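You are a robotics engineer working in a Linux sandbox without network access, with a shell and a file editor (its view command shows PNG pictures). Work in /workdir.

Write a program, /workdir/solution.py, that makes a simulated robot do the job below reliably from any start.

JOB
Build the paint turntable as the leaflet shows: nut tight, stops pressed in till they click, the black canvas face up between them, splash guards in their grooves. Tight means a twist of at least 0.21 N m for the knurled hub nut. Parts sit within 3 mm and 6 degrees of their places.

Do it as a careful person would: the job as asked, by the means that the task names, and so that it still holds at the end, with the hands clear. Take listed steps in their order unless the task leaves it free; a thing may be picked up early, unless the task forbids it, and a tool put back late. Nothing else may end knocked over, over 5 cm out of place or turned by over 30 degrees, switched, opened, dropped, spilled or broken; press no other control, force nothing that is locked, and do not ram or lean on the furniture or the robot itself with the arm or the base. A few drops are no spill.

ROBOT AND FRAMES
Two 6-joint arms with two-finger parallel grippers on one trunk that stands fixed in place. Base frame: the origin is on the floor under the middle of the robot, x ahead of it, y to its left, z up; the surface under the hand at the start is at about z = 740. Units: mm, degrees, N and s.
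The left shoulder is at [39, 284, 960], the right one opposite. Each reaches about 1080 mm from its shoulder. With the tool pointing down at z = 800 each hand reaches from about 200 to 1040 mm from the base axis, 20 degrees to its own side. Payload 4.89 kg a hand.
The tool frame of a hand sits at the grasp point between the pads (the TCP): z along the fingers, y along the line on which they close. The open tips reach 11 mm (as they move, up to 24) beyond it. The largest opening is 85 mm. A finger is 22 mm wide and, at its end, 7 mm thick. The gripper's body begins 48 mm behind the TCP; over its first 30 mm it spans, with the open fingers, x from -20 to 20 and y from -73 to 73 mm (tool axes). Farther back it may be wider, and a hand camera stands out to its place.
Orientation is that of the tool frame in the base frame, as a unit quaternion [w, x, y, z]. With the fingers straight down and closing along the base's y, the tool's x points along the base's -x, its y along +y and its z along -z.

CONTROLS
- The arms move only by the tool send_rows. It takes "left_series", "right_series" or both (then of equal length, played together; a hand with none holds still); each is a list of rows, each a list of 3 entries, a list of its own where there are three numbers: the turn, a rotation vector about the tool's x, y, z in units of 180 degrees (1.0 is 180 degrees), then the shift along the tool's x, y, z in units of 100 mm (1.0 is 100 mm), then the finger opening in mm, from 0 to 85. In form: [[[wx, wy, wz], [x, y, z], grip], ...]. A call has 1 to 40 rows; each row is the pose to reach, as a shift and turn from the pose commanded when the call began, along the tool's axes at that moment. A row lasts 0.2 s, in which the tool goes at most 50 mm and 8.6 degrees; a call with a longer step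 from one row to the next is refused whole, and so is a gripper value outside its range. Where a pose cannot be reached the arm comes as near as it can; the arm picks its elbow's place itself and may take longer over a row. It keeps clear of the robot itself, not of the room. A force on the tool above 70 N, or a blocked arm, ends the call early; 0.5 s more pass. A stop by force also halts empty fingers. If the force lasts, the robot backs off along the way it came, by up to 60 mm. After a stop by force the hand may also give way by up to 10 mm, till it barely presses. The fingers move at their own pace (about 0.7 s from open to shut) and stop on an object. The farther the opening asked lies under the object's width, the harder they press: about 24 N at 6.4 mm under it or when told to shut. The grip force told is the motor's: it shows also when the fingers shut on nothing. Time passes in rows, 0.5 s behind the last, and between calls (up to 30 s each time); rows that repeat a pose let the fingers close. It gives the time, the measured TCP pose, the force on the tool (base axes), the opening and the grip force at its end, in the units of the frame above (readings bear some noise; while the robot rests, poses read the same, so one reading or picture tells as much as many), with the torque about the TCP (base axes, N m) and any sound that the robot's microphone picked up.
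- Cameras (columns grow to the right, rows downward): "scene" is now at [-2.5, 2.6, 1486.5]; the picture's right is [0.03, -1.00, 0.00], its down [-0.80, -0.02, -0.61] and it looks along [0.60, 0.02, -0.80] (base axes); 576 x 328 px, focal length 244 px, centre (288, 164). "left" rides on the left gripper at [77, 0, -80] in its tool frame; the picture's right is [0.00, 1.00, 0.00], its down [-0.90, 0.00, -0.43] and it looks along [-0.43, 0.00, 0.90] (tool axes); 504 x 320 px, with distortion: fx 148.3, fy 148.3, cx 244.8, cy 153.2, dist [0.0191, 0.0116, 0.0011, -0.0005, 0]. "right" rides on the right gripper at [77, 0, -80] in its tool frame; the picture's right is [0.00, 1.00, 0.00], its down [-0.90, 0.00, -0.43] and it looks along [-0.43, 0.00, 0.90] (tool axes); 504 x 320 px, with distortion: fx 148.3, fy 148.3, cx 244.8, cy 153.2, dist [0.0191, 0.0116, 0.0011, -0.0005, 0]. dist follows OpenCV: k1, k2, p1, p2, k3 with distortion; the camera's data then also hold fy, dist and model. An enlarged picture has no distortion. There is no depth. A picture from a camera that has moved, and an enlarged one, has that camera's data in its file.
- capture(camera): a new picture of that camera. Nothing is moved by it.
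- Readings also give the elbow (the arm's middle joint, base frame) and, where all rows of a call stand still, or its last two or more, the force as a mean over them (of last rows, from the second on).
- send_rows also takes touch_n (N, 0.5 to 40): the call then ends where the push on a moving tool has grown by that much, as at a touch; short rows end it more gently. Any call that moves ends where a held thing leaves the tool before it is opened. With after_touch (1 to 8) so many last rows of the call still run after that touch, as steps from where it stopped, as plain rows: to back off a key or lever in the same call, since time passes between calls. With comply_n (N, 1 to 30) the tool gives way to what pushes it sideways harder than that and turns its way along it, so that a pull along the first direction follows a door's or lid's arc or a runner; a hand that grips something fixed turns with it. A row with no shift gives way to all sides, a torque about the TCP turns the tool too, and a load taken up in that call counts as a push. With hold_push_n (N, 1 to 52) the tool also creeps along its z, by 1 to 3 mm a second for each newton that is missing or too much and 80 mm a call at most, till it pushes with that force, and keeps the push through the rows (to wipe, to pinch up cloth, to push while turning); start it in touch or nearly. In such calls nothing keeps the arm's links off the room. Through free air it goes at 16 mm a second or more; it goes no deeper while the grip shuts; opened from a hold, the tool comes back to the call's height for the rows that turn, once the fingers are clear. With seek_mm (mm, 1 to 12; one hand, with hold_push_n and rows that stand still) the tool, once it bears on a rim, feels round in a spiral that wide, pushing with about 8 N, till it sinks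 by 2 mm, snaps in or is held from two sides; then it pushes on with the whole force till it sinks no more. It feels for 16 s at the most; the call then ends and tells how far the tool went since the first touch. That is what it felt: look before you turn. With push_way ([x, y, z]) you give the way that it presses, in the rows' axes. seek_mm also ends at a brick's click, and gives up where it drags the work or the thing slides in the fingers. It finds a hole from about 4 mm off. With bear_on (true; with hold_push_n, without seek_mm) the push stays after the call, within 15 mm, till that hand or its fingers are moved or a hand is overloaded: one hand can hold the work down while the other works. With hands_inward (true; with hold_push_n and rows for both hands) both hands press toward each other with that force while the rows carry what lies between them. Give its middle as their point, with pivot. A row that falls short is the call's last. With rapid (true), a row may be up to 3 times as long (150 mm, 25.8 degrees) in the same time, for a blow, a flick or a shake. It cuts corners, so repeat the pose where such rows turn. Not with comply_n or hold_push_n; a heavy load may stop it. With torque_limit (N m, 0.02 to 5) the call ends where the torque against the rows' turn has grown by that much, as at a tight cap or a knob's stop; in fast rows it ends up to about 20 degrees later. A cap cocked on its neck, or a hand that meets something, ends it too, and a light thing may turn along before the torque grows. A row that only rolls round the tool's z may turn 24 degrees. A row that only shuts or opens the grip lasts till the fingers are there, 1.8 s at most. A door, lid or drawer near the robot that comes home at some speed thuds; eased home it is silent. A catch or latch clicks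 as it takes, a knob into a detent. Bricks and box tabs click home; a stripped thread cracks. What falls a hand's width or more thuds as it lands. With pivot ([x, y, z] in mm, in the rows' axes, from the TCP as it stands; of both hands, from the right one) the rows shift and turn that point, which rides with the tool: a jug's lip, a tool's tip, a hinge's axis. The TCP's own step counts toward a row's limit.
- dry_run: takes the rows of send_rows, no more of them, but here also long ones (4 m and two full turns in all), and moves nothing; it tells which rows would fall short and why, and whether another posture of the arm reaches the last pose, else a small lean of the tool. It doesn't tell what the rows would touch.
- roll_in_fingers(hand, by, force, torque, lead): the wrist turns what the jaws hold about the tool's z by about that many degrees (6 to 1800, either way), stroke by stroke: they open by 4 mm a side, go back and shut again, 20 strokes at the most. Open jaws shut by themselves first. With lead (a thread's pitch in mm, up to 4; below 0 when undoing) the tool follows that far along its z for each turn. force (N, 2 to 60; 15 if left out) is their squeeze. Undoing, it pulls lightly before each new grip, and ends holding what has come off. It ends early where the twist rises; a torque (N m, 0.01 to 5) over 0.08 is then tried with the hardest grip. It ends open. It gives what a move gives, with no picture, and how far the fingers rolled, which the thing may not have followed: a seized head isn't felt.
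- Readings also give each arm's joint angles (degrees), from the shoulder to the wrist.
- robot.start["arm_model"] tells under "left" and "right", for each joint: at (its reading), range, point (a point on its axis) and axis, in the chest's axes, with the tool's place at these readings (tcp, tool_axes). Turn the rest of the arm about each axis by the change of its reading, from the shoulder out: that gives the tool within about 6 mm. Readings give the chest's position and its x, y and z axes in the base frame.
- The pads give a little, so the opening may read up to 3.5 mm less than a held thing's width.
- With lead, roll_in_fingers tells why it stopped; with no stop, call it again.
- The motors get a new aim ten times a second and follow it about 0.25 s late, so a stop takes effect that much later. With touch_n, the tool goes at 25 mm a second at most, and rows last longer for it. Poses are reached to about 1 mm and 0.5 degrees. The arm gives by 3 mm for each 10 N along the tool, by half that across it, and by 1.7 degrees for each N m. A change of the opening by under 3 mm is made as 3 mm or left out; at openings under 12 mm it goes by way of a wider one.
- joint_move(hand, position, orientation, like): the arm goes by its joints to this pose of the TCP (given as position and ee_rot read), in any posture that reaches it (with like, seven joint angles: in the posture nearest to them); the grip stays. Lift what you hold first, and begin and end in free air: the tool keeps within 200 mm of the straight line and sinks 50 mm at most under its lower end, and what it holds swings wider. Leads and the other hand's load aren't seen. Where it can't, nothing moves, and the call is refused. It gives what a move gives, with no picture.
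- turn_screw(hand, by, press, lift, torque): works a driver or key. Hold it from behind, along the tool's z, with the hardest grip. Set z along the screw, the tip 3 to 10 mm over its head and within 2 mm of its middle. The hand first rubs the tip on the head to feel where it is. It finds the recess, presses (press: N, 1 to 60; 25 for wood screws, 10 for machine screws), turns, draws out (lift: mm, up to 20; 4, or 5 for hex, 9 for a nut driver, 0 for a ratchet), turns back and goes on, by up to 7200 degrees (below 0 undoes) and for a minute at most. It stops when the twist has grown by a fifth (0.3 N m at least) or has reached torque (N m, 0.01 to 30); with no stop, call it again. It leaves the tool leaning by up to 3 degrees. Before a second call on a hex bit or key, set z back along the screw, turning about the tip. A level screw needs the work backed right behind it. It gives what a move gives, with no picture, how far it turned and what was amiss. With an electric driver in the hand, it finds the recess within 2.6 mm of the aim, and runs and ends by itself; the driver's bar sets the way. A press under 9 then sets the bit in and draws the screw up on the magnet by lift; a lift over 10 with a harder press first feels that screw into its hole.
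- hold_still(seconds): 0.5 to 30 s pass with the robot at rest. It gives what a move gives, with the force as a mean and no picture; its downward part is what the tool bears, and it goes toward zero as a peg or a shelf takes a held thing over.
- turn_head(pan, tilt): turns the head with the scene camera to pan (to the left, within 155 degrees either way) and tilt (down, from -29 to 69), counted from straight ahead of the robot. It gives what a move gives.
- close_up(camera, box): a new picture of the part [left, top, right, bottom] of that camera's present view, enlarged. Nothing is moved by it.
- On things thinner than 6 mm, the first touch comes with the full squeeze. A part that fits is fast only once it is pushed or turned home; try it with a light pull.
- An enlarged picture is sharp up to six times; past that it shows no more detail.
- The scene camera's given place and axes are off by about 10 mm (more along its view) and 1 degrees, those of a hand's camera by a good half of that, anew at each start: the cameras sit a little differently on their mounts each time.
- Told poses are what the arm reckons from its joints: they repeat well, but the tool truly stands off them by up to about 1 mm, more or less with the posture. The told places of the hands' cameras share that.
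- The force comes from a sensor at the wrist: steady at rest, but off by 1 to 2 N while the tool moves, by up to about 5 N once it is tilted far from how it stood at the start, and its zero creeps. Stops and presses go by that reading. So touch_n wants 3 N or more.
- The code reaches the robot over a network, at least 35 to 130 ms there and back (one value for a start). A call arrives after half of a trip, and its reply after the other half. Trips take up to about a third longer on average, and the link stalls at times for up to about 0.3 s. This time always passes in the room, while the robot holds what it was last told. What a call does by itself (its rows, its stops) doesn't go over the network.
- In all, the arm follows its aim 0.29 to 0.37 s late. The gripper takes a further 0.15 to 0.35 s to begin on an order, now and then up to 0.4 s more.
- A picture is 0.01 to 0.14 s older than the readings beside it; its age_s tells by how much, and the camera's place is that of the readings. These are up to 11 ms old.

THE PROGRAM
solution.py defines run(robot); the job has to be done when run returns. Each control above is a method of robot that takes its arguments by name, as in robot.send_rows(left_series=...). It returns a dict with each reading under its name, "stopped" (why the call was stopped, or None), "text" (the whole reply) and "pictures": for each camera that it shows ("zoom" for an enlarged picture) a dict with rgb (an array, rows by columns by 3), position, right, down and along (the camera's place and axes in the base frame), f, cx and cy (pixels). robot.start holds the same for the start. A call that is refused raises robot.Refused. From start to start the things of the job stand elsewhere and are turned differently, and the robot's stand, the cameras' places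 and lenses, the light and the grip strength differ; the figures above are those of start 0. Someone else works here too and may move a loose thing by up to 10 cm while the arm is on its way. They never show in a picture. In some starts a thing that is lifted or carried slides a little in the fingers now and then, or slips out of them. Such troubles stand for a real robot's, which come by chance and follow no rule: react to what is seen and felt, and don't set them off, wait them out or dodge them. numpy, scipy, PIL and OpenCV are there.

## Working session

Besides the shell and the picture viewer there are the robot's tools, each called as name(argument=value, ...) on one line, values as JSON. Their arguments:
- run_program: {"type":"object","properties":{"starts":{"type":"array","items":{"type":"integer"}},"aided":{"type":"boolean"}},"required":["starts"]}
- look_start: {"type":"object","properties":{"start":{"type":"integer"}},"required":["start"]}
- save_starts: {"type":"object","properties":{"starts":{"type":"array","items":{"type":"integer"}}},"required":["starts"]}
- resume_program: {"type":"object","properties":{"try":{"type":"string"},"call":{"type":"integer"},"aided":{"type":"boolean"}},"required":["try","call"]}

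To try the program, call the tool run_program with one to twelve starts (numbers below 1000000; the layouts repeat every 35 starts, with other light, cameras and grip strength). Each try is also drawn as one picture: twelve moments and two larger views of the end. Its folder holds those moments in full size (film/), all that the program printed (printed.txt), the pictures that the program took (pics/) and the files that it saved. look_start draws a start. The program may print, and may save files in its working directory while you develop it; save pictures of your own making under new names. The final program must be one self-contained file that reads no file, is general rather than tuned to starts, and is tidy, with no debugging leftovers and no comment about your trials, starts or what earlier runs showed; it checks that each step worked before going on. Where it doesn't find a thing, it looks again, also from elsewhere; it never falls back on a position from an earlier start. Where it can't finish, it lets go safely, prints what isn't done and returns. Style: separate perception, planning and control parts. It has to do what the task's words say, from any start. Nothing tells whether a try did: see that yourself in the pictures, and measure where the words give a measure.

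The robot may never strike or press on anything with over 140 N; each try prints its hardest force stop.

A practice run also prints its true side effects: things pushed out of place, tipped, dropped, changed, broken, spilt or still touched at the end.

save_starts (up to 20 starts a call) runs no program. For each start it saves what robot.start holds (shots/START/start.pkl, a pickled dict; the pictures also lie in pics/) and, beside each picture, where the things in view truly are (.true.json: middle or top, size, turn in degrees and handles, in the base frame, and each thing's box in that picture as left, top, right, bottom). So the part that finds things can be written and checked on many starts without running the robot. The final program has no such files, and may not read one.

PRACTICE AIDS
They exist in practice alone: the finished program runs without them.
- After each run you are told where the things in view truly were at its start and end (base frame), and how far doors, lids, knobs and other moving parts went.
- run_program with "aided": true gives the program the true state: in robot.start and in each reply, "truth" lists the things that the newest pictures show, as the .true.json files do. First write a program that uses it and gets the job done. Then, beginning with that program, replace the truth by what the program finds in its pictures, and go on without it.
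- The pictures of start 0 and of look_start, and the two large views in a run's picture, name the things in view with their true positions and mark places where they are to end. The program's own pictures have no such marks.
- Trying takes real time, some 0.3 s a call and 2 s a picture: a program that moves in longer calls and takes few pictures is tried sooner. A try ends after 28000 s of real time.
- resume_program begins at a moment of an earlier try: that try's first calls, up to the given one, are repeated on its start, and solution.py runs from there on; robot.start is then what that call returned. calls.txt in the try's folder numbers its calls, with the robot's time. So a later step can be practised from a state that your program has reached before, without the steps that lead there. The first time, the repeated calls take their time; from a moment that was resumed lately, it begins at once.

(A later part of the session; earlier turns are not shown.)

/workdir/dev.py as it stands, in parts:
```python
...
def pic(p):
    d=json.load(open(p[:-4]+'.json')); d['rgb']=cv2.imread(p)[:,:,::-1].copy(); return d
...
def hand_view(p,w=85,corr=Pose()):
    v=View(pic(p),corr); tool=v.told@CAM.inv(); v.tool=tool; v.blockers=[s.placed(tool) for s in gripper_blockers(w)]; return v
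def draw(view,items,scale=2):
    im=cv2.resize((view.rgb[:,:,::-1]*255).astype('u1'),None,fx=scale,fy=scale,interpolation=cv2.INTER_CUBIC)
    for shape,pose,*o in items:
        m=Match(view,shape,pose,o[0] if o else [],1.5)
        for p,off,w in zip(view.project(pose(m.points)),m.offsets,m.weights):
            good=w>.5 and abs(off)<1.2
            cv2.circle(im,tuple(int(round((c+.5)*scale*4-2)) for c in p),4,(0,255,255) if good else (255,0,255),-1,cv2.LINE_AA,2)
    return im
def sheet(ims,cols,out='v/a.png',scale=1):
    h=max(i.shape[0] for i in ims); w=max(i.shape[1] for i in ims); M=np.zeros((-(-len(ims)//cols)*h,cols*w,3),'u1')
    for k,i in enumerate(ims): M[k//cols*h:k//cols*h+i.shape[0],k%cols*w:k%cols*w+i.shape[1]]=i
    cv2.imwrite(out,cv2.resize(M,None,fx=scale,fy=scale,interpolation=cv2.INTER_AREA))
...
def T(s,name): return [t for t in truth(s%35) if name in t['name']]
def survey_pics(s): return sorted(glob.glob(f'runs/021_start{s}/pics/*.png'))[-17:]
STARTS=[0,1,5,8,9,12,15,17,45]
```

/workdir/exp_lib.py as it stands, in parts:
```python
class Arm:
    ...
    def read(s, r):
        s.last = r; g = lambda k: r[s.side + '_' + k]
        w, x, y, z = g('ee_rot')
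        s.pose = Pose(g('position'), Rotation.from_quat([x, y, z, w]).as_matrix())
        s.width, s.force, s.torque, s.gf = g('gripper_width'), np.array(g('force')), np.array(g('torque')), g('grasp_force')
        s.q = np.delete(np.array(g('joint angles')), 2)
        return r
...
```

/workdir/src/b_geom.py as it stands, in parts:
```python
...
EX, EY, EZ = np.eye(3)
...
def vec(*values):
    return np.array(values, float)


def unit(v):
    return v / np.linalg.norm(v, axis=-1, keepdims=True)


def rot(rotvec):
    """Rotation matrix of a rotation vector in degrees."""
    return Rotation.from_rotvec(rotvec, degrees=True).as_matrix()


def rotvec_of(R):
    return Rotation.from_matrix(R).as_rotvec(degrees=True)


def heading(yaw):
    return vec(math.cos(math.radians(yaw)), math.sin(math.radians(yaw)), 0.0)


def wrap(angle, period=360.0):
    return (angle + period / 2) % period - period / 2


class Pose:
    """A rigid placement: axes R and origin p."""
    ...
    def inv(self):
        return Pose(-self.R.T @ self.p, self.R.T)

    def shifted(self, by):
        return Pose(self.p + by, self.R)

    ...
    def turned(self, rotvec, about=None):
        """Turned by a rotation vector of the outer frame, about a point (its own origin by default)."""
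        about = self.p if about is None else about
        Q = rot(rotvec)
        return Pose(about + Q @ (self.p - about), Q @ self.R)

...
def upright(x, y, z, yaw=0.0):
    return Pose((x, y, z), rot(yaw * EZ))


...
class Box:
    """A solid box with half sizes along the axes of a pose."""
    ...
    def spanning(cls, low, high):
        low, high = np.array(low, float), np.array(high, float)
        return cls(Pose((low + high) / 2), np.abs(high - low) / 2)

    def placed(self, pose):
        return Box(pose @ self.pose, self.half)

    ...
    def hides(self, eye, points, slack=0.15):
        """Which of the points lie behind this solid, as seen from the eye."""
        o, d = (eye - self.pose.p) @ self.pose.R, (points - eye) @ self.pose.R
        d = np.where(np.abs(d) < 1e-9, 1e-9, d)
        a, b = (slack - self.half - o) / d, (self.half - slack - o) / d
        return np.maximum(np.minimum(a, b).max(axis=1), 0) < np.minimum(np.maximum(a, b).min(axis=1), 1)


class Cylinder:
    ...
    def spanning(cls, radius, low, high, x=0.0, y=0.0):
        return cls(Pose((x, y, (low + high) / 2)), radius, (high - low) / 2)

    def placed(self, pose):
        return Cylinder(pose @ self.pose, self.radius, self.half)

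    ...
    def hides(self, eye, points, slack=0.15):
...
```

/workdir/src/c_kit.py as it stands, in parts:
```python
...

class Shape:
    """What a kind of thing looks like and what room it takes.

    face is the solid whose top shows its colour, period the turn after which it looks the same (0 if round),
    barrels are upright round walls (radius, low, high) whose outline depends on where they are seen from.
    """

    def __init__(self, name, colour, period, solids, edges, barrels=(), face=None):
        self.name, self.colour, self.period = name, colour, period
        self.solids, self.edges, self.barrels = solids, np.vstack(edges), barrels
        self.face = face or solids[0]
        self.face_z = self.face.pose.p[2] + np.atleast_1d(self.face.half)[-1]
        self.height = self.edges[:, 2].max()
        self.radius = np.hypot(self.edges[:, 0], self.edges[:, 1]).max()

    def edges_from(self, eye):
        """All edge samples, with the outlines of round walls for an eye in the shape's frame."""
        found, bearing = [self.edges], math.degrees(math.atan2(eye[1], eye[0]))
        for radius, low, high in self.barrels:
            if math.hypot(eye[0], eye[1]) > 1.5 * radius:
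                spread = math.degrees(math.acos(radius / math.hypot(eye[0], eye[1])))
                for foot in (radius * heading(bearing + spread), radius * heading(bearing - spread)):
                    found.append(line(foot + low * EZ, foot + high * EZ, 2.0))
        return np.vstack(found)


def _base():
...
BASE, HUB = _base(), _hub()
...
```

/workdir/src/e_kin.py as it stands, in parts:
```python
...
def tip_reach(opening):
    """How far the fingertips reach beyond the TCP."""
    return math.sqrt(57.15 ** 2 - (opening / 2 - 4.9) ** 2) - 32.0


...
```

View /workdir/v/a.png

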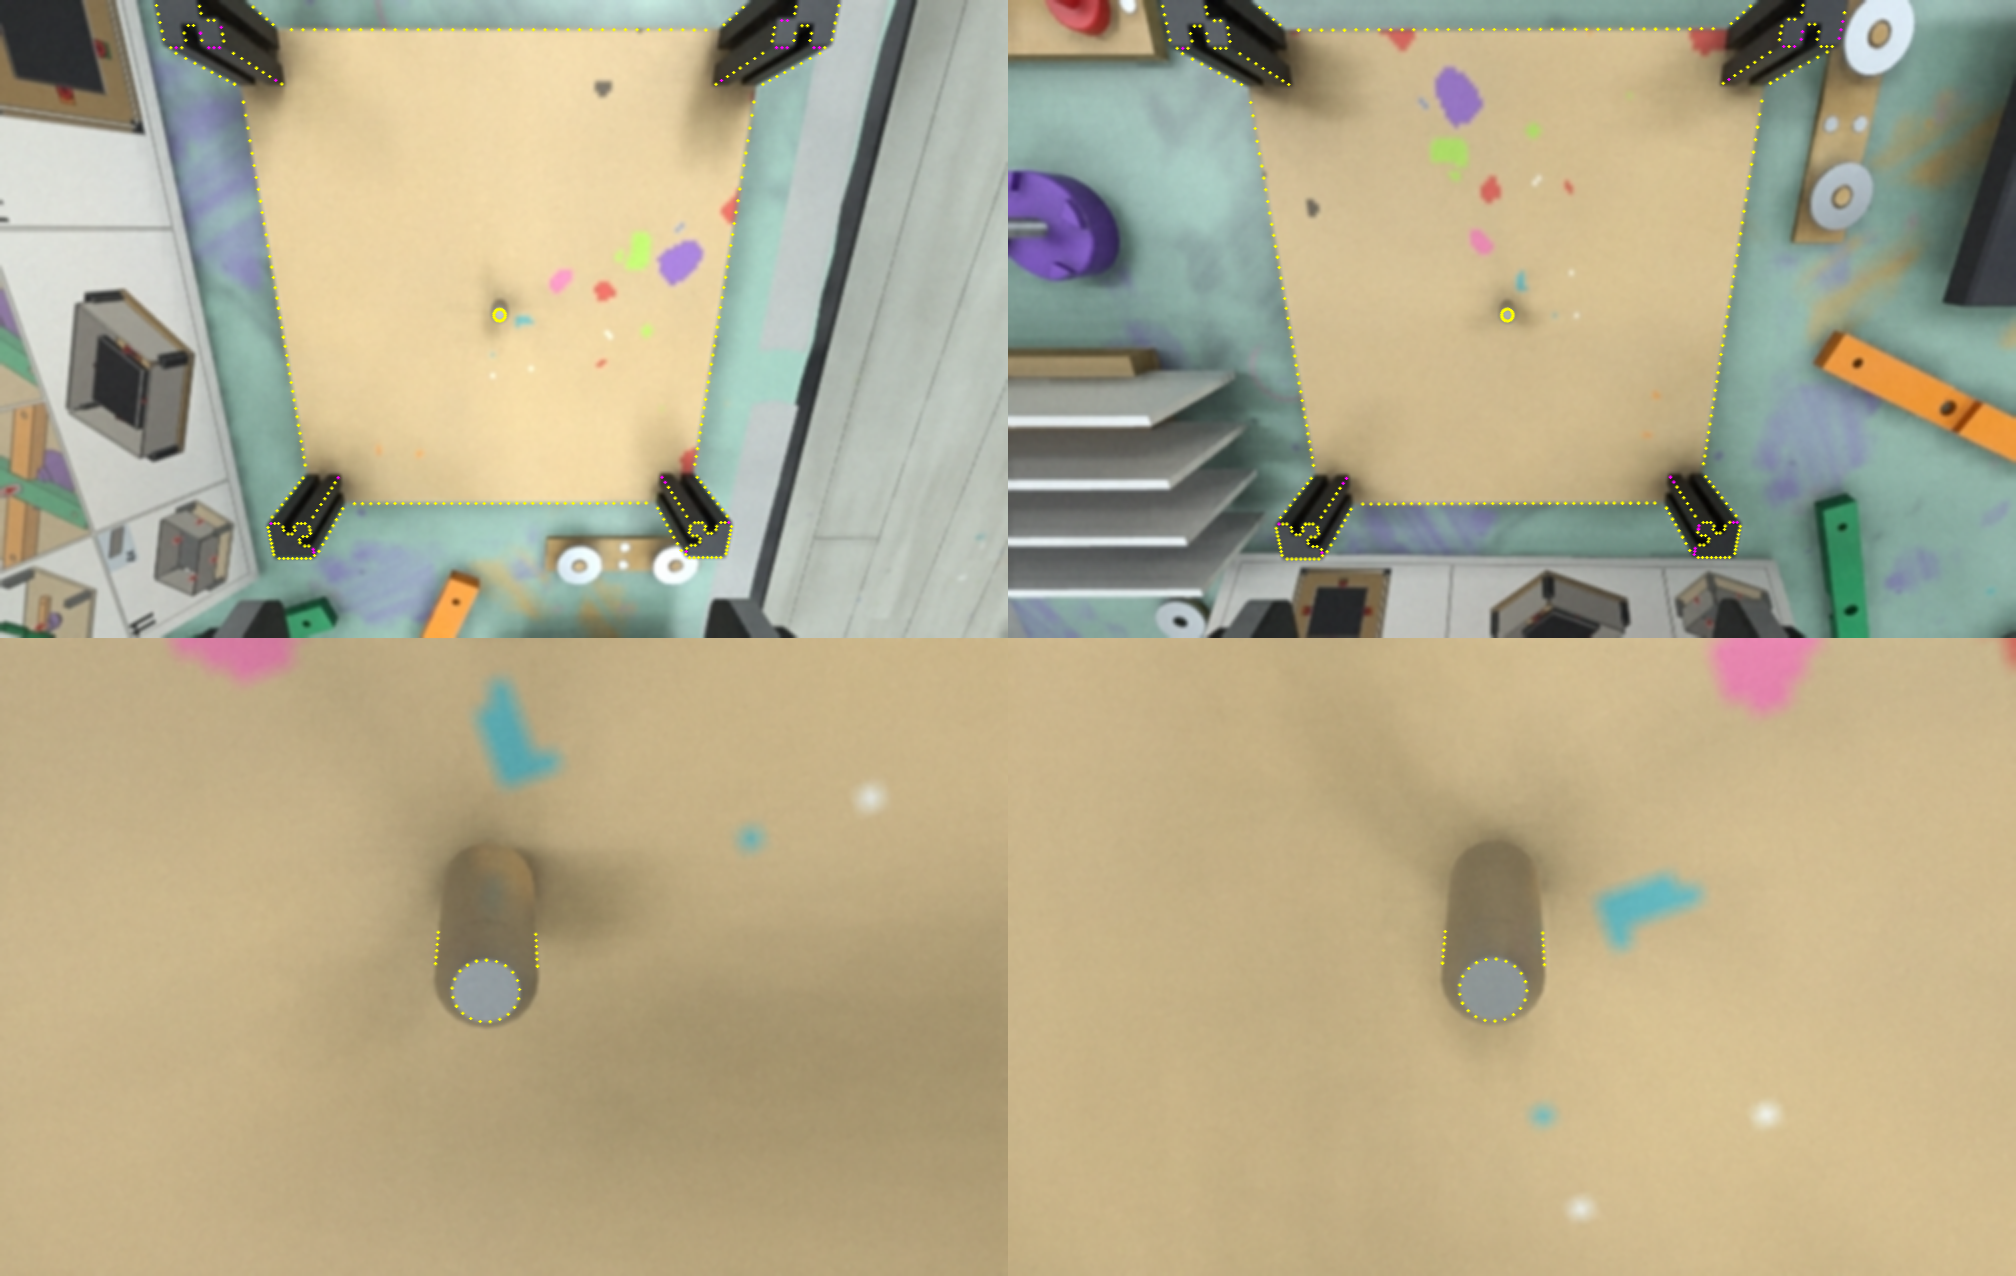

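View /workdir/v/b.png

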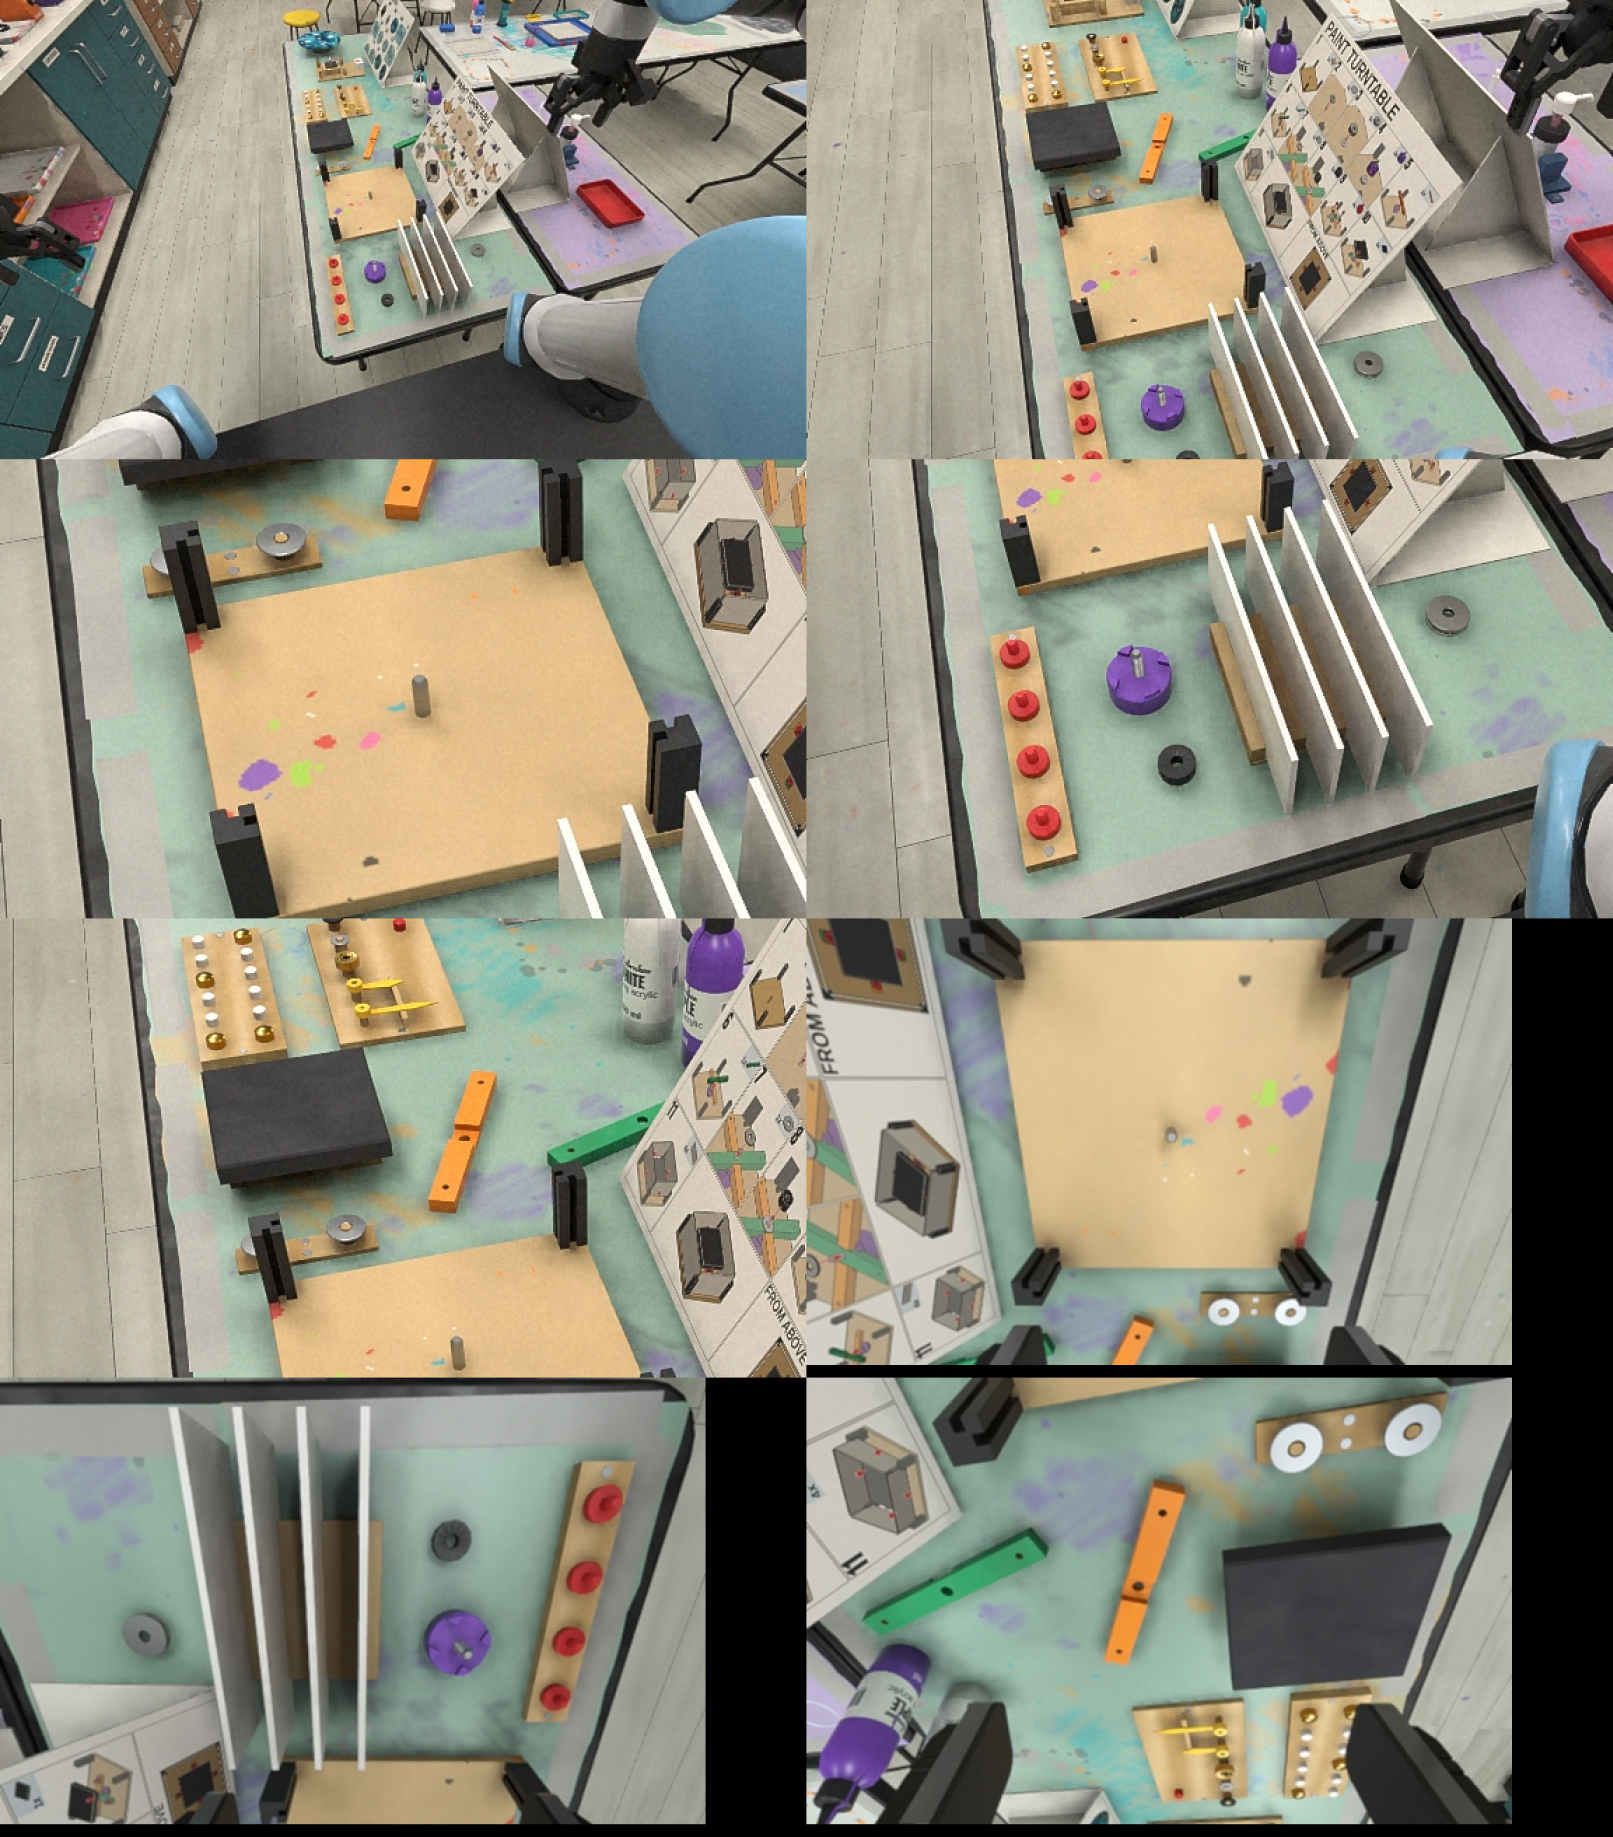

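```bash
cd /workdir && cat > src/d_see.py <<'EOF'
# ======================================================================================
# Perception: finding the kit's shapes in pictures
# ======================================================================================

FREE = 50.0
RESTING = vec(FREE, FREE, 0.15, 0.1, 0.1, FREE)
UNSURE = vec(FREE, FREE, 6.0, 1.0, 1.0, FREE)

# hue and its tolerance, range of saturation, range of brightness against that of the picture
COLOURS = {
    "wood": (36, 16, (0.16, 0.58), (0.5, 9)), "orange": (27, 14, (0.55, 9), (0.5, 9)),
    "green": (148, 22, (0.45, 9), (0.25, 9)), "purple": (268, 20, (0.38, 9), (0.25, 9)),
    "red": (358, 14, (0.52, 9), (0.35, 9)), "black": (0, 360, (-9, 0.45), (-9, 0.62)),
    "steel": (0, 360, (-9, 0.22), (0.45, 9)), "white": (0, 360, (-9, 0.2), (1.0, 9)),
    "paper": (0, 360, (-9, 0.3), (0.7, 9))}


def nudged(pose, x, axes=np.eye(3)):
    """A pose shifted by x[:3] and turned by x[3:], both along the given axes."""
    return pose.turned(axes @ x[3:]).shifted(axes @ x[:3])


def sample(image, pixels):
    pixels = np.asarray(pixels, np.float32)
    blocks = [cv2.remap(image, block, None, cv2.INTER_LINEAR, borderMode=cv2.BORDER_REPLICATE)
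              for block in np.array_split(pixels, 1 + len(pixels) // 30000)]
    return np.concatenate(blocks)


def within(value, limits, softness):
    return np.clip(0.5 + np.minimum(value - limits[0], limits[1] - value) / softness, 0, 1)


class View:
    """An undistorted picture, its camera, and the robot's own solids that may hide things in it."""

    def __init__(self, picture, correction=Pose(), blockers=()):
        axes = np.c_[picture["right"], picture["down"], picture["along"]]
        self.told = Pose(picture["position"], Rotation.from_matrix(axes).as_matrix())
        self.camera, self.blockers = self.told @ correction, list(blockers)
        self.f, self.centre = picture["f"], vec(picture["cx"], picture["cy"]) - 0.5
        self.rgb = cv2.GaussianBlur(np.asarray(picture["rgb"], np.float32) / 255, (0, 0), 0.8)
        self.lab = cv2.cvtColor(self.rgb, cv2.COLOR_RGB2Lab)
        self.hsv = cv2.cvtColor(self.rgb, cv2.COLOR_RGB2HSV)
        self.size = vec(*self.lab.shape[1::-1])
        self.faint = 0.35 + 1.6 * np.median(np.linalg.norm(np.gradient(self.lab, axis=0), axis=-1))
        self.brightness = float(np.percentile(self.hsv[..., 2], 60))

    def project(self, points, camera=None):
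        camera = camera or self.camera
        q = (points - camera.p) @ camera.R
        return self.centre + self.f * q[..., :2] / np.maximum(q[..., 2:], 1e-3)

    def covers(self, pixels, border=2.0):
        return np.all((pixels >= border) & (pixels <= self.size - 1 - border), axis=-1)

    def shows(self, points, solids=()):
        """Which of the points lie in the picture and behind nothing."""
        seen = self.covers(self.project(points))
        for solid in (*self.blockers, *solids):
            if seen.any():
                seen[seen] = ~solid.hides(self.camera.p, points[seen])
        return seen

    def pixel_size(self, point):
        return max((point - self.camera.p) @ self.camera.R[:, 2], 40.0) / self.f

    def tint(self, colour):
        """How much each pixel looks like a colour, from 0 to 1."""
        hue, tolerance, saturation, brightness = COLOURS[colour]
        return (within(wrap(self.hsv[..., 0] - hue), (-tolerance, tolerance), 8)
                * within(self.hsv[..., 1], saturation, 0.12)
                * within(self.hsv[..., 2] / self.brightness, brightness, 0.25)).astype(np.float32)

    def edge_field(self, blur):
        """The direction across the edge at each pixel as a doubled angle, weighted by how plain the edge is."""
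        dy, dx = np.gradient(cv2.GaussianBlur(self.lab, (0, 0), blur), axis=(0, 1))
        xx, yy, xy = (dx * dx).sum(axis=-1), (dy * dy).sum(axis=-1), (dx * dy).sum(axis=-1)
        slope = np.sqrt(xx + yy) + 1e-6
        return (np.dstack([xx - yy, 2 * xy]) / (slope * (slope + 3.0 / math.hypot(1, blur)))[..., None]).astype("f4")

    def edge_offsets(self, pixels, normals, width):
        """For each sample, the offset along its normal to the likeliest edge nearby, and how plain that edge is."""
        steps = np.arange(-math.ceil(2.5 * width) - 2, math.ceil(2.5 * width) + 2.1, 0.5)
        across = pixels[:, None] + steps[:, None] * normals[:, None]
        along = normals[:, None, ::-1] * vec(1, -1)
        profile = sum(sample(self.lab, across + t * along) for t in (-1.2, 0.0, 1.2)) / 3
        slope = np.linalg.norm(profile[:, 2:] - profile[:, :-2], axis=-1)
        before, here, after, steps = slope[:, :-2], slope[:, 1:-1], slope[:, 2:], steps[2:-2]
        merit = ((here >= before) & (here > after)) * np.sqrt(here) * np.exp(-0.5 * (steps / (1.3 * width)) ** 2)
        merit *= here ** 2 / (here ** 2 + self.faint ** 2)
        pick = np.arange(len(pixels)), merit.argmax(axis=1)
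        a, b, c = before[pick], here[pick], after[pick]
        offsets = steps[pick[1]] + np.clip(0.25 * (a - c) / np.minimum(a - 2 * b + c, -1e-6), -0.5, 0.5)
        return offsets, (merit[pick] > 0) * b ** 4 / (b ** 4 + self.faint ** 4)


class Match:
    """The visible edges of a shape at a pose, paired with the edges in a view."""

    def __init__(self, view, shape, pose, others, width):
        edges = shape.edges_from(pose.inv()(view.camera.p))
        own = [s.placed(pose) for s in shape.solids]
        edges = edges[view.shows(pose(edges[:, :3]), [*own, *others])]
        pixels = view.project(pose(edges[:, :3]))
        ways = view.project(pose(edges[:, :3] + 0.1 * edges[:, 3:])) - pixels
        plain = np.linalg.norm(ways, axis=1) > 0.02 / view.pixel_size(pose.p)
        self.view, self.points, self.count = view, edges[plain, :3], int(plain.sum())
        self.normals = unit(ways[plain])[:, ::-1] * vec(-1, 1)
        self.offsets, self.weights = np.zeros(0), np.zeros(0)
        if self.count:
            self.offsets, self.weights = view.edge_offsets(pixels[plain], self.normals, width)
        self.targets = (pixels[plain] * self.normals).sum(axis=1) + self.offsets
        self.tolerance = max(0.9, 0.25 / view.pixel_size(pose.p))

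    def errors(self, pose, camera=None):
        return (self.view.project(pose(self.points), camera) * self.normals).sum(axis=1) - self.targets

    def agreement(self, errors):
        """How many samples have an edge right where they should."""
        return float((self.weights / (1 + (errors / self.tolerance) ** 4)).sum())


class Fit:
    """A pose with the share of its visible edges that the views bear out, and of its face that has its colour."""

    def __init__(self, views, shape, pose, others):
        self.pose, self.matches = pose, [Match(view, shape, pose, others, 1.5) for view in views]
        self.count = sum(m.count for m in self.matches)
        self.support = sum(m.agreement(m.offsets) for m in self.matches) / max(self.count, 20)
        spots, own, tints = pose(shape.spots), [s.placed(pose) for s in shape.solids], []
        for view in views:
            seen = view.shows(spots, [*own, *others])
            tints += list(sample(view.tint(shape.colour), view.project(spots)[None])[0, seen])
        self.colour = float(np.mean(tints)) if tints else 0.6
        self.merit = self.support * min(1.0, 0.3 + self.colour)


def refine(views, shape, guess, spread=RESTING, others=(), capture=2.5, axes=np.eye(3)):
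    """Fits the shape's edges to those in the views; spread is the doubt of the guess along and about the axes."""
    if not shape.period:
        spread = np.where(np.abs(np.r_[0, 0, 0, guess.R[:, 2] @ axes]) > 0.9, 0.01, spread)
    x = np.zeros(6)
    for share in (1.0, 0.7, 0.45, 0.3, 0.15, 0.0, 0.0):
        pose, rows, errors, weights, widths = nudged(guess, x, axes), [], [], [], []
        probes = [nudged(guess, x + 0.01 * e, axes) for e in np.eye(6)]
        for view in views:
            width = min(max(share * capture / view.pixel_size(pose.p), 1.2), 14.0)
            match = Match(view, shape, pose, others, width)
            errors.append(match.errors(pose))
            rows.append(np.array([match.errors(probe) - errors[-1] for probe in probes]).T / 0.01)
            weights.append(match.weights * min(1.0, 30 / max(match.count, 1)) / (0.3 * width) ** 2)
            widths.append(np.full(match.count, 0.6 * width))
        J, error, weight, width = map(np.concatenate, (rows, errors, weights, widths))
        step = np.zeros(6)
        for _ in range(4):
            w = weight / (1 + ((error + J @ step) / width) ** 2) ** 2
            step = -np.linalg.solve(J.T @ (w[:, None] * J) + np.diag(spread ** -2), J.T @ (w * error) + x / spread ** 2)
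        x += step
    return Fit(views, shape, nudged(guess, x, axes), others)


def thinned(rows, count):
    return rows[np.unique(np.linspace(0, len(rows) - 1, count).astype(int))]


def rough_poses(view, shape, guess, reach, turn, count):
    """The likeliest poses as high as the guess and within reach and turn of it, by colour and edge directions."""
    pixel = view.pixel_size(guess.p)
    step = max(1.3 * pixel, shape.detail)
    ticks = step * np.arange(-(reach // step), reach // step + 1)
    places = guess.p + np.array([(x, y, 0) for x in ticks for y in ticks if x * x + y * y <= reach * reach])
    spin = min(turn, shape.period / 2)
    turns = np.linspace(-spin, spin, 1 + 2 * math.ceil(math.radians(spin) * shape.turn_radius / step))
    axes = np.array([rot(t * EZ) @ guess.R for t in turns])
    tint = view.tint(shape.colour)

    def colour_at(points):
        pixels = view.project(points)
        return np.where(view.covers(pixels), sample(tint, pixels), 0.3).mean(axis=1)

    core = colour_at(places[:, None] + shape.core @ guess.R.T)
    places = places[np.argsort(-core)[:max(int((core > 0.33).sum()), 50)][:max(300000 // len(axes), 2000)]]
    colour = np.concatenate([colour_at(places[:, None] + thinned(shape.spots, 14) @ R.T) for R in axes])
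    best = np.argsort(-colour)[:40000]
    places, axes, colour = places[best % len(places)], axes[best // len(places)], colour[best]
    crest = thinned(shape.crest, 48)
    points = places[:, None] + crest[:, :3] @ axes.transpose(0, 2, 1)
    pixels = view.project(points)
    way = unit(view.project(points + 0.1 * crest[:, 3:] @ axes.transpose(0, 2, 1)) - pixels + 1e-9)
    field = sample(view.edge_field(max(0.5, 0.45 * step / pixel)), pixels) * view.covers(pixels)[..., None]
    edges = field[..., 0] * (way[..., 1] ** 2 - way[..., 0] ** 2) - field[..., 1] * 2 * way[..., 0] * way[..., 1]
    score, found = edges.mean(axis=1) + 0.35 * colour, []
    while len(found) < count and score.max() > 0.2:
        k = score.argmax()
        found.append(Pose(places[k], axes[k]))
        score[np.linalg.norm((places - places[k]) @ axes[k] / shape.apart, axis=1) < 1] = 0
    return found


def search(view, shape, guess, reach, turn=180.0, count=3, spread=RESTING, others=()):
    """Fits of a shape that stands as high as the guess and within reach of it, the best first."""
    capture = 1.3 * max(shape.detail, 1.3 * view.pixel_size(guess.p))
    fits = [refine([view], shape, pose, spread, others, capture)
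            for pose in rough_poses(view, shape, guess, reach, turn, count)]
    return sorted(fits, key=lambda fit: -fit.merit)


def mount_error(matches, pose):
    """From one camera's matches of a resting thing: the error of its mount, the thing's pose, the worst agreement."""
    spread = np.r_[RESTING, 5.0, 5.0, 5.0, 0.6, 0.6, 0.6]

    def errors(x):
        return [m.errors(nudged(pose, x[:6]), m.view.told @ nudged(Pose(), x[6:])) for m in matches]

    def residuals(x):
        weighted = [e * np.sqrt(m.weights * min(1.0, 30 / m.count) / (1 + (m.offsets / m.tolerance) ** 4))
                    / (0.4 * m.tolerance) for m, e in zip(matches, errors(x))]
        return np.concatenate([*weighted, x / spread])

    x = least_squares(residuals, np.zeros(12), x_scale=spread).x
    worst = min(m.agreement(e / 2) / max(m.agreement(m.offsets), 1.0) for m, e in zip(matches, errors(x)))
    return nudged(Pose(), x[6:]), nudged(pose, x[:6]), worst


def gripper_blockers(opening):
    """Solids in the tool frame that hide things from the hand's own camera."""
    tip, half = tip_reach(opening), opening / 2
    solids = [Box.spanning((-22, -40, -100), (22, 40, -52))]
    for side in (1, -1):
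        solids += [Box.spanning((-11.8, side * (half - 0.6), tip - 40), (11.8, side * (half + 8.5), tip + 0.8)),
                   Box.spanning((-9, side * half, tip - 45), (9, side * (half + 16), tip - 6)),
                   Box.spanning((-21, side * min(half, 15), -95), (21, side * 80, tip - 34))]
    return solids


EOF
python - <<'EOF'
import re
s=open('/workdir/src/c_kit.py').read()
a=s.index('class Shape:'); b=s.index('    def edges_from')
s=s[:a]+'''class Shape:
    """What a kind of thing looks like and what room it takes.

    face is the solid whose top shows its colour, period the turn after which it looks the same (0 if round),
    barrels are upright round walls (radius, low, high) whose outline depends on where they are seen from.
    """

    def __init__(self, name, colour, period, solids, edges, barrels=(), face=None):
        self.name, self.colour, self.period = name, colour, period
        self.solids, self.edges, self.barrels = solids, np.vstack(edges), barrels
        self.height = self.edges[:, 2].max()
        self.radius = self.turn_radius = np.hypot(self.edges[:, 0], self.edges[:, 1]).max()
        face = face or solids[0]
        half = face.half if isinstance(face, Box) else vec(face.radius, face.radius, face.half)
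        circle = np.array([heading(30.0 * k) for k in range(12)])
        self.core = face.pose(0.72 * half[:2].min() * circle[::2] + half[2] * EZ)
        grid = [(x, y, 1) for x in np.linspace(-0.92, 0.92, 12) for y in (-0.7, 0, 0.7)]
        spots = np.array(grid) if isinstance(face, Box) else np.vstack([0.6 * circle, 0.82 * circle]) + EZ
        self.spots = face.pose(spots * half)
        self.detail = min(half[:2].max() / 14, half[:2].min())
        self.detail, self.apart = min(self.detail, 3.5), np.r_[np.maximum(half[:2] / 2, 8), 1]
        hidden = [s.hides(face.pose(1e4 * EZ), self.edges[:, :3] + 0.3 * face.pose.R[:, 2]) for s in solids]
        above = (self.edges[:, :3] - face.pose.p) @ face.pose.R[:, 2] > half[2] - 0.5
        self.crest = self.edges[above & ~np.any(hidden, axis=0) & (np.abs(self.edges[:, 5]) < 0.99)]

'''+s[b:]
open('/workdir/src/c_kit.py','w').write(s)
EOF
cat > t1.py <<'EOF'
exec(open('dev.py').read())
import pickle
out={}
for s in STARTS+[42]:
    P=survey_pics(s); b=T(s,'turntable base')[0]; B=upright(*b['centre'][:2],740,wrap(b['yaw'],90))
    t0=time.time(); sc=View(pic(P[1])); f=search(sc,BASE,upright(700,0,740),450,spread=vec(50,50,15,1.5,1.5,50))
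    print(s,'scene',[( (x.pose.p-B.p).round(),round(wrap(x.pose.yaw,90),1),round(x.support,2),round(x.colour,2)) for x in f[:2]],'%.1fs'%(time.time()-t0))
    G=upright(*f[0].pose.p[:2],740,f[0].pose.yaw)
    for side,ids in (('left',[5,8,9,10,11]),('right',[12,13,14,15,16])):
        V=[hand_view(P[i]) for i in ids]; t0=time.time()
        F=[search(v,BASE,G,60,8,1,UNSURE)[0] for v in V[:2]]
        c,pose,w=mount_error([x.matches[0] for x in F],upright(*F[0].pose.p[:2],740,F[0].pose.yaw))
        for v in V: v.camera=v.told@c
        F2=[refine([v],BASE,pose,vec(5,5,.5,.01,.01,.01),capture=2.5) for v in V[2:]]
        c2,pose2,w2=mount_error([x.matches[0] for x in F+F2],pose)
        out[s,side]=(c2.p,c2.R,pose2.p,pose2.R)
        print('  ',[round(x.support,2) for x in F+F2],c.p,rotvec_of(c.R),'%.2f'%w,'|',c2.p,rotvec_of(c2.R),pose2.p-B.p,'%.2f %.2f'%(wrap(pose2.yaw,90),w2),'%.1fs'%(time.time()-t0))
pickle.dump(out,open('cal.pkl','wb'))
EOF
python t1.py
```

```text
0 scene [(array([  0., -11.,  13.]), -3.3, 0.9, 1.0), (array([-55., -19.,  -5.]), -9.9, 0.3, 0.75)] 1.1s
   [0.88, 0.88, 0.92, 1.0, 0.97] [ 3.24 -3.92  3.46] [-0.6  -0.2  -0.13] 1.08 | [ 4.13 -3.82  3.61] [-0.61 -0.47  0.32] [ 0.29 -1.55  0.01] -2.76 1.00 0.5s
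   [0.91, 0.91, 1.0, 1.0, 0.95] [-1.26 -4.99 -4.54] [0.46 0.56 0.29] 1.06 | [-2.31 -4.35 -4.28] [ 0.57  0.84 -0.24] [ 0.72  0.16 -0.  ] -2.07 0.94 0.5s
1 scene [(array([  3., -10.,  -0.]), -1.5, 0.9, 1.0), (array([ 75., -12.,  -3.]), -1.2, 0.4, 0.75)] 0.9s
   [0.87, 0.86, 1.0, 1.0, 1.0] [ 3.64  2.67 -7.74] [-0.18  0.29  0.11] 1.10 | [ 2.87  3.16 -7.47] [-0.09  0.63 -0.45] [-0.22  0.31 -0.04] -1.46 0.99 0.5s
   [0.88, 0.87, 1.0, 1.0, 1.0] [ 0.77  1.93 -0.36] [-0.18 -0.46 -0.23] 1.09 | [ 1.14  2.22 -0.12] [-0.15 -0.32 -0.75] [ 0.5  -0.05 -0.01] -1.71 1.00 0.4s
5 scene [(array([ 17., -16.,   4.]), -0.7, 0.91, 0.99), (array([ 82., -18.,   5.]), 0.2, 0.3, 0.77)] 0.8s
   [0.87, 0.87, 0.95, 1.0, 1.0] [-0.49 -5.43  3.04] [-0.32 -0.11 -0.04] 1.09 | [-1.2 -4.9  3.2] [-0.26  0.17 -0.67] [-0.18 -0.29  0.01] 0.23 1.00 0.7s
   [0.85, 0.84, 1.0, 1.0, 1.0] [ 2.32  4.41 -1.37] [ 0.7  -0.68 -0.35] 1.11 | [ 2.88  5.09 -1.22] [ 0.85 -0.77 -0.38] [ 0.47 -0.89 -0.02] -0.52 1.00 0.5s
8 scene [(array([-3., -9., -2.]), -1.1, 0.9, 0.99), (array([-29., -99.,  -5.]), -22.7, 0.28, 0.66)] 1.0s
   [0.89, 0.85, 0.91, 1.0, 1.0] [ 1.87 -3.59 -2.08] [0.43 0.08 0.01] 1.09 | [ 2.1  -2.86 -1.84] [ 0.54  0.03 -0.05] [ 0.12 -0.48 -0.  ] -0.25 1.00 0.8s
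   [0.87, 0.84, 1.0, 1.0, 1.0] [ 3.35 -0.73  3.71] [-0.51  0.07 -0.01] 1.09 | [ 3.37 -0.73  3.64] [-0.51  0.03  0.05] [0.62 0.19 0.04] -0.30 0.99 0.7s
9 scene [(array([ -2., -10.,   1.]), -0.2, 0.91, 1.0), (array([ -16., -132.,   -3.]), -10.9, 0.3, 0.71)] 1.2s
   [0.86, 0.85, 1.0, 1.0, 1.0] [-7.01  1.53 -1.17] [ 0.05 -0.55 -0.17] 1.10 | [-7.49  2.23 -1.03] [ 0.19 -0.29 -0.72] [-0.12  0.19 -0.01] 0.58 1.00 0.7s
   [0.87, 0.86, 1.0, 1.0, 1.0] [ 0.99 -0.93  2.27] [0.19 0.17 0.07] 1.10 | [1.15 0.14 2.54] [ 0.37  0.21 -0.07] [-1.78 -0.72  0.  ] 0.10 1.00 0.7s
12 scene [(array([  3.,   3., -18.]), 1.2, 0.95, 0.98), (array([   0., -109.,  -13.]), 0.2, 0.35, 0.66)] 1.3s
   [0.47, 0.45, 0.22, 0.11, 0.15] [-1.03  3.37  0.02] [1.03 0.48 0.25] 1.25 | [-1.64  5.75  1.19] [1.44 0.57 0.4 ] [8.81 5.77 0.02] 0.20 0.35 0.6s
   [0.85, 0.83, 1.0, 1.0, 1.0] [ 2.    2.32 -3.24] [-0.3  -0.63 -0.32] 1.11 | [ 2.18  3.27 -3.08] [-0.14 -0.68 -0.31] [-0.06 -0.81 -0.  ] 0.02 1.00 0.5s
15 scene [(array([  6., -10.,   5.]), 0.9, 0.92, 1.0), (array([83., -8.,  2.]), 0.3, 0.35, 0.79)] 0.8s
   [0.49, 0.5, 0.25, 0.14, 0.22] [3.26 3.4  0.87] [ 0.81 -0.41 -0.23] 1.21 | [4.91 5.12 1.13] [ 1.26 -0.8   0.14] [ 4.6   7.14 -0.  ] 1.62 1.12 0.5s
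   [0.87, 0.86, 0.97, 1.0, 0.98] [-1.87 -3.83  0.47] [-0.68  0.49  0.26] 1.10 | [-2.14 -3.72  0.69] [-0.66  0.5   0.25] [-1.44  0.78  0.  ] 1.42 1.00 0.5s
17 scene [(array([14., -1., -1.]), 0.1, 0.91, 0.99), (array([89., -1., -2.]), -0.9, 0.32, 0.73)] 0.8s
   [0.88, 0.88, 0.99, 1.0, 1.0] [ 1.74 -2.35 -2.42] [ 0.19 -0.48 -0.25] 1.08 | [ 1.66 -1.84 -2.25] [ 0.25 -0.49 -0.21] [-0.13 -0.31 -0.  ] 0.24 1.00 0.6s
   [0.84, 0.81, 1.0, 0.99, 0.95] [ 0.11 -4.69 -4.32] [-0.2   0.57  0.27] 1.12 | [ 1.34 -3.35 -3.74] [0.01 0.08 1.12] [ 0.54  1.1  -0.03] -0.91 0.97 0.6s
45 scene [(array([-3., 19., -9.]), 0.2, 0.91, 0.99), (array([ 70.,  18., -11.]), 1.5, 0.34, 0.74)] 1.2s
   [0.3, 0.47, 0.38, 0.14, 0.1] [10.14 -0.15 -1.98] [ 0.02 -1.28 -0.6 ] 0.45 | [12.35  1.96 -0.69] [ 0.36 -1.95 -0.03] [6.74 5.3  0.04] 1.96 0.20 0.6s
   [0.83, 0.78, 1.0, 1.0, 0.99] [3.49 2.29 4.87] [-0.    0.93  0.4 ] 1.12 | [3.07 2.74 5.06] [0.08 0.86 0.71] [1.29 0.42 0.  ] -0.14 1.00 0.6s
42 scene [(array([-12.,  -0.,  -9.]), -0.1, 0.92, 0.98), (array([ -16., -128.,   -5.]), 3.8, 0.33, 0.71)] 1.2s
   [0.88, 0.87, 0.06, 0.07, 0.09] [-1.6  -6.28  0.43] [0.47 0.17 0.11] 1.09 | [-1.07 -6.8   0.18] [ 0.43 -0.05  0.66] [0.26 1.12 0.  ] -0.50 0.83 0.6sTraceback (most recent call last):
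  File "/workdir/t1.py", line 15, in <module>
    c2,pose2,w2=mount_error([x.matches[0] for x in F+F2],pose)
                ~~~~~~~~~~~^^^^^^^^^^^^^^^^^^^^^^^^^^^^^^^^^^^
  File "<string>", line 536, in mount_error
    return func(*args, **kwargs)
    vector_fun = VectorFunction(
        fun_wrapped,
    ...<6 lines>...
        workers=workers
    )
    self._update_fun()
    ~~~~~~~~~~~~~~~~^^
    self.f = self.fun_wrapped(xp_copy(self.x))
             ~~~~~~~~~~~~~~~~^^^^^^^^^^^^^^^^^
    return np.atleast_1d(self.fun(x))
                         ~~~~~~~~^^^
    return self.f(x, *self.args, **self.kwargs)
           ~~~~~~^^^^^^^^^^^^^^^^^^^^^^^^^^^^^^
  File "<string>", line 532, in residuals
ZeroDivisionError: division by zero
```

```bash
cd /workdir && cat > t2.py <<'EOF'
exec(open('dev.py').read())
ims=[]
for s in (12,15,45):
    P=survey_pics(s); b=T(s,'turntable base')[0]; B=upright(*b['centre'][:2],740,wrap(b['yaw'],90))
    v=hand_view(P[5]); print(v.faint)
    r=rough_poses(v,BASE,B,60,8,1)[0]; print(r.p-B.p,r.yaw)
    f=search(v,BASE,B,60,8,1,UNSURE)[0]; print(f.pose.p-B.p,rotvec_of(f.pose.R),f.support)
    ims+=[draw(v,[(BASE,r)]),draw(v,[(BASE,f.pose)])]
sheet(ims,2,scale=.9)
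EOF
python t2.py
```

```text
0.8274609
[10.5  7.   0. ] 1.0
[12.14  3.81 -1.17] [-1.16 -0.49  0.1 ] 0.446255932593943
0.8090986
[7. 7. 0.] 2.0
[ 8.18  5.26 -1.73] [-0.21 -0.18  1.48] 0.519511310671298
0.8629348
[7.  3.5 0. ] 5.0
[ 7.05  3.25 -1.83] [-0.59  0.55  5.2 ] 0.29734653994999183
```

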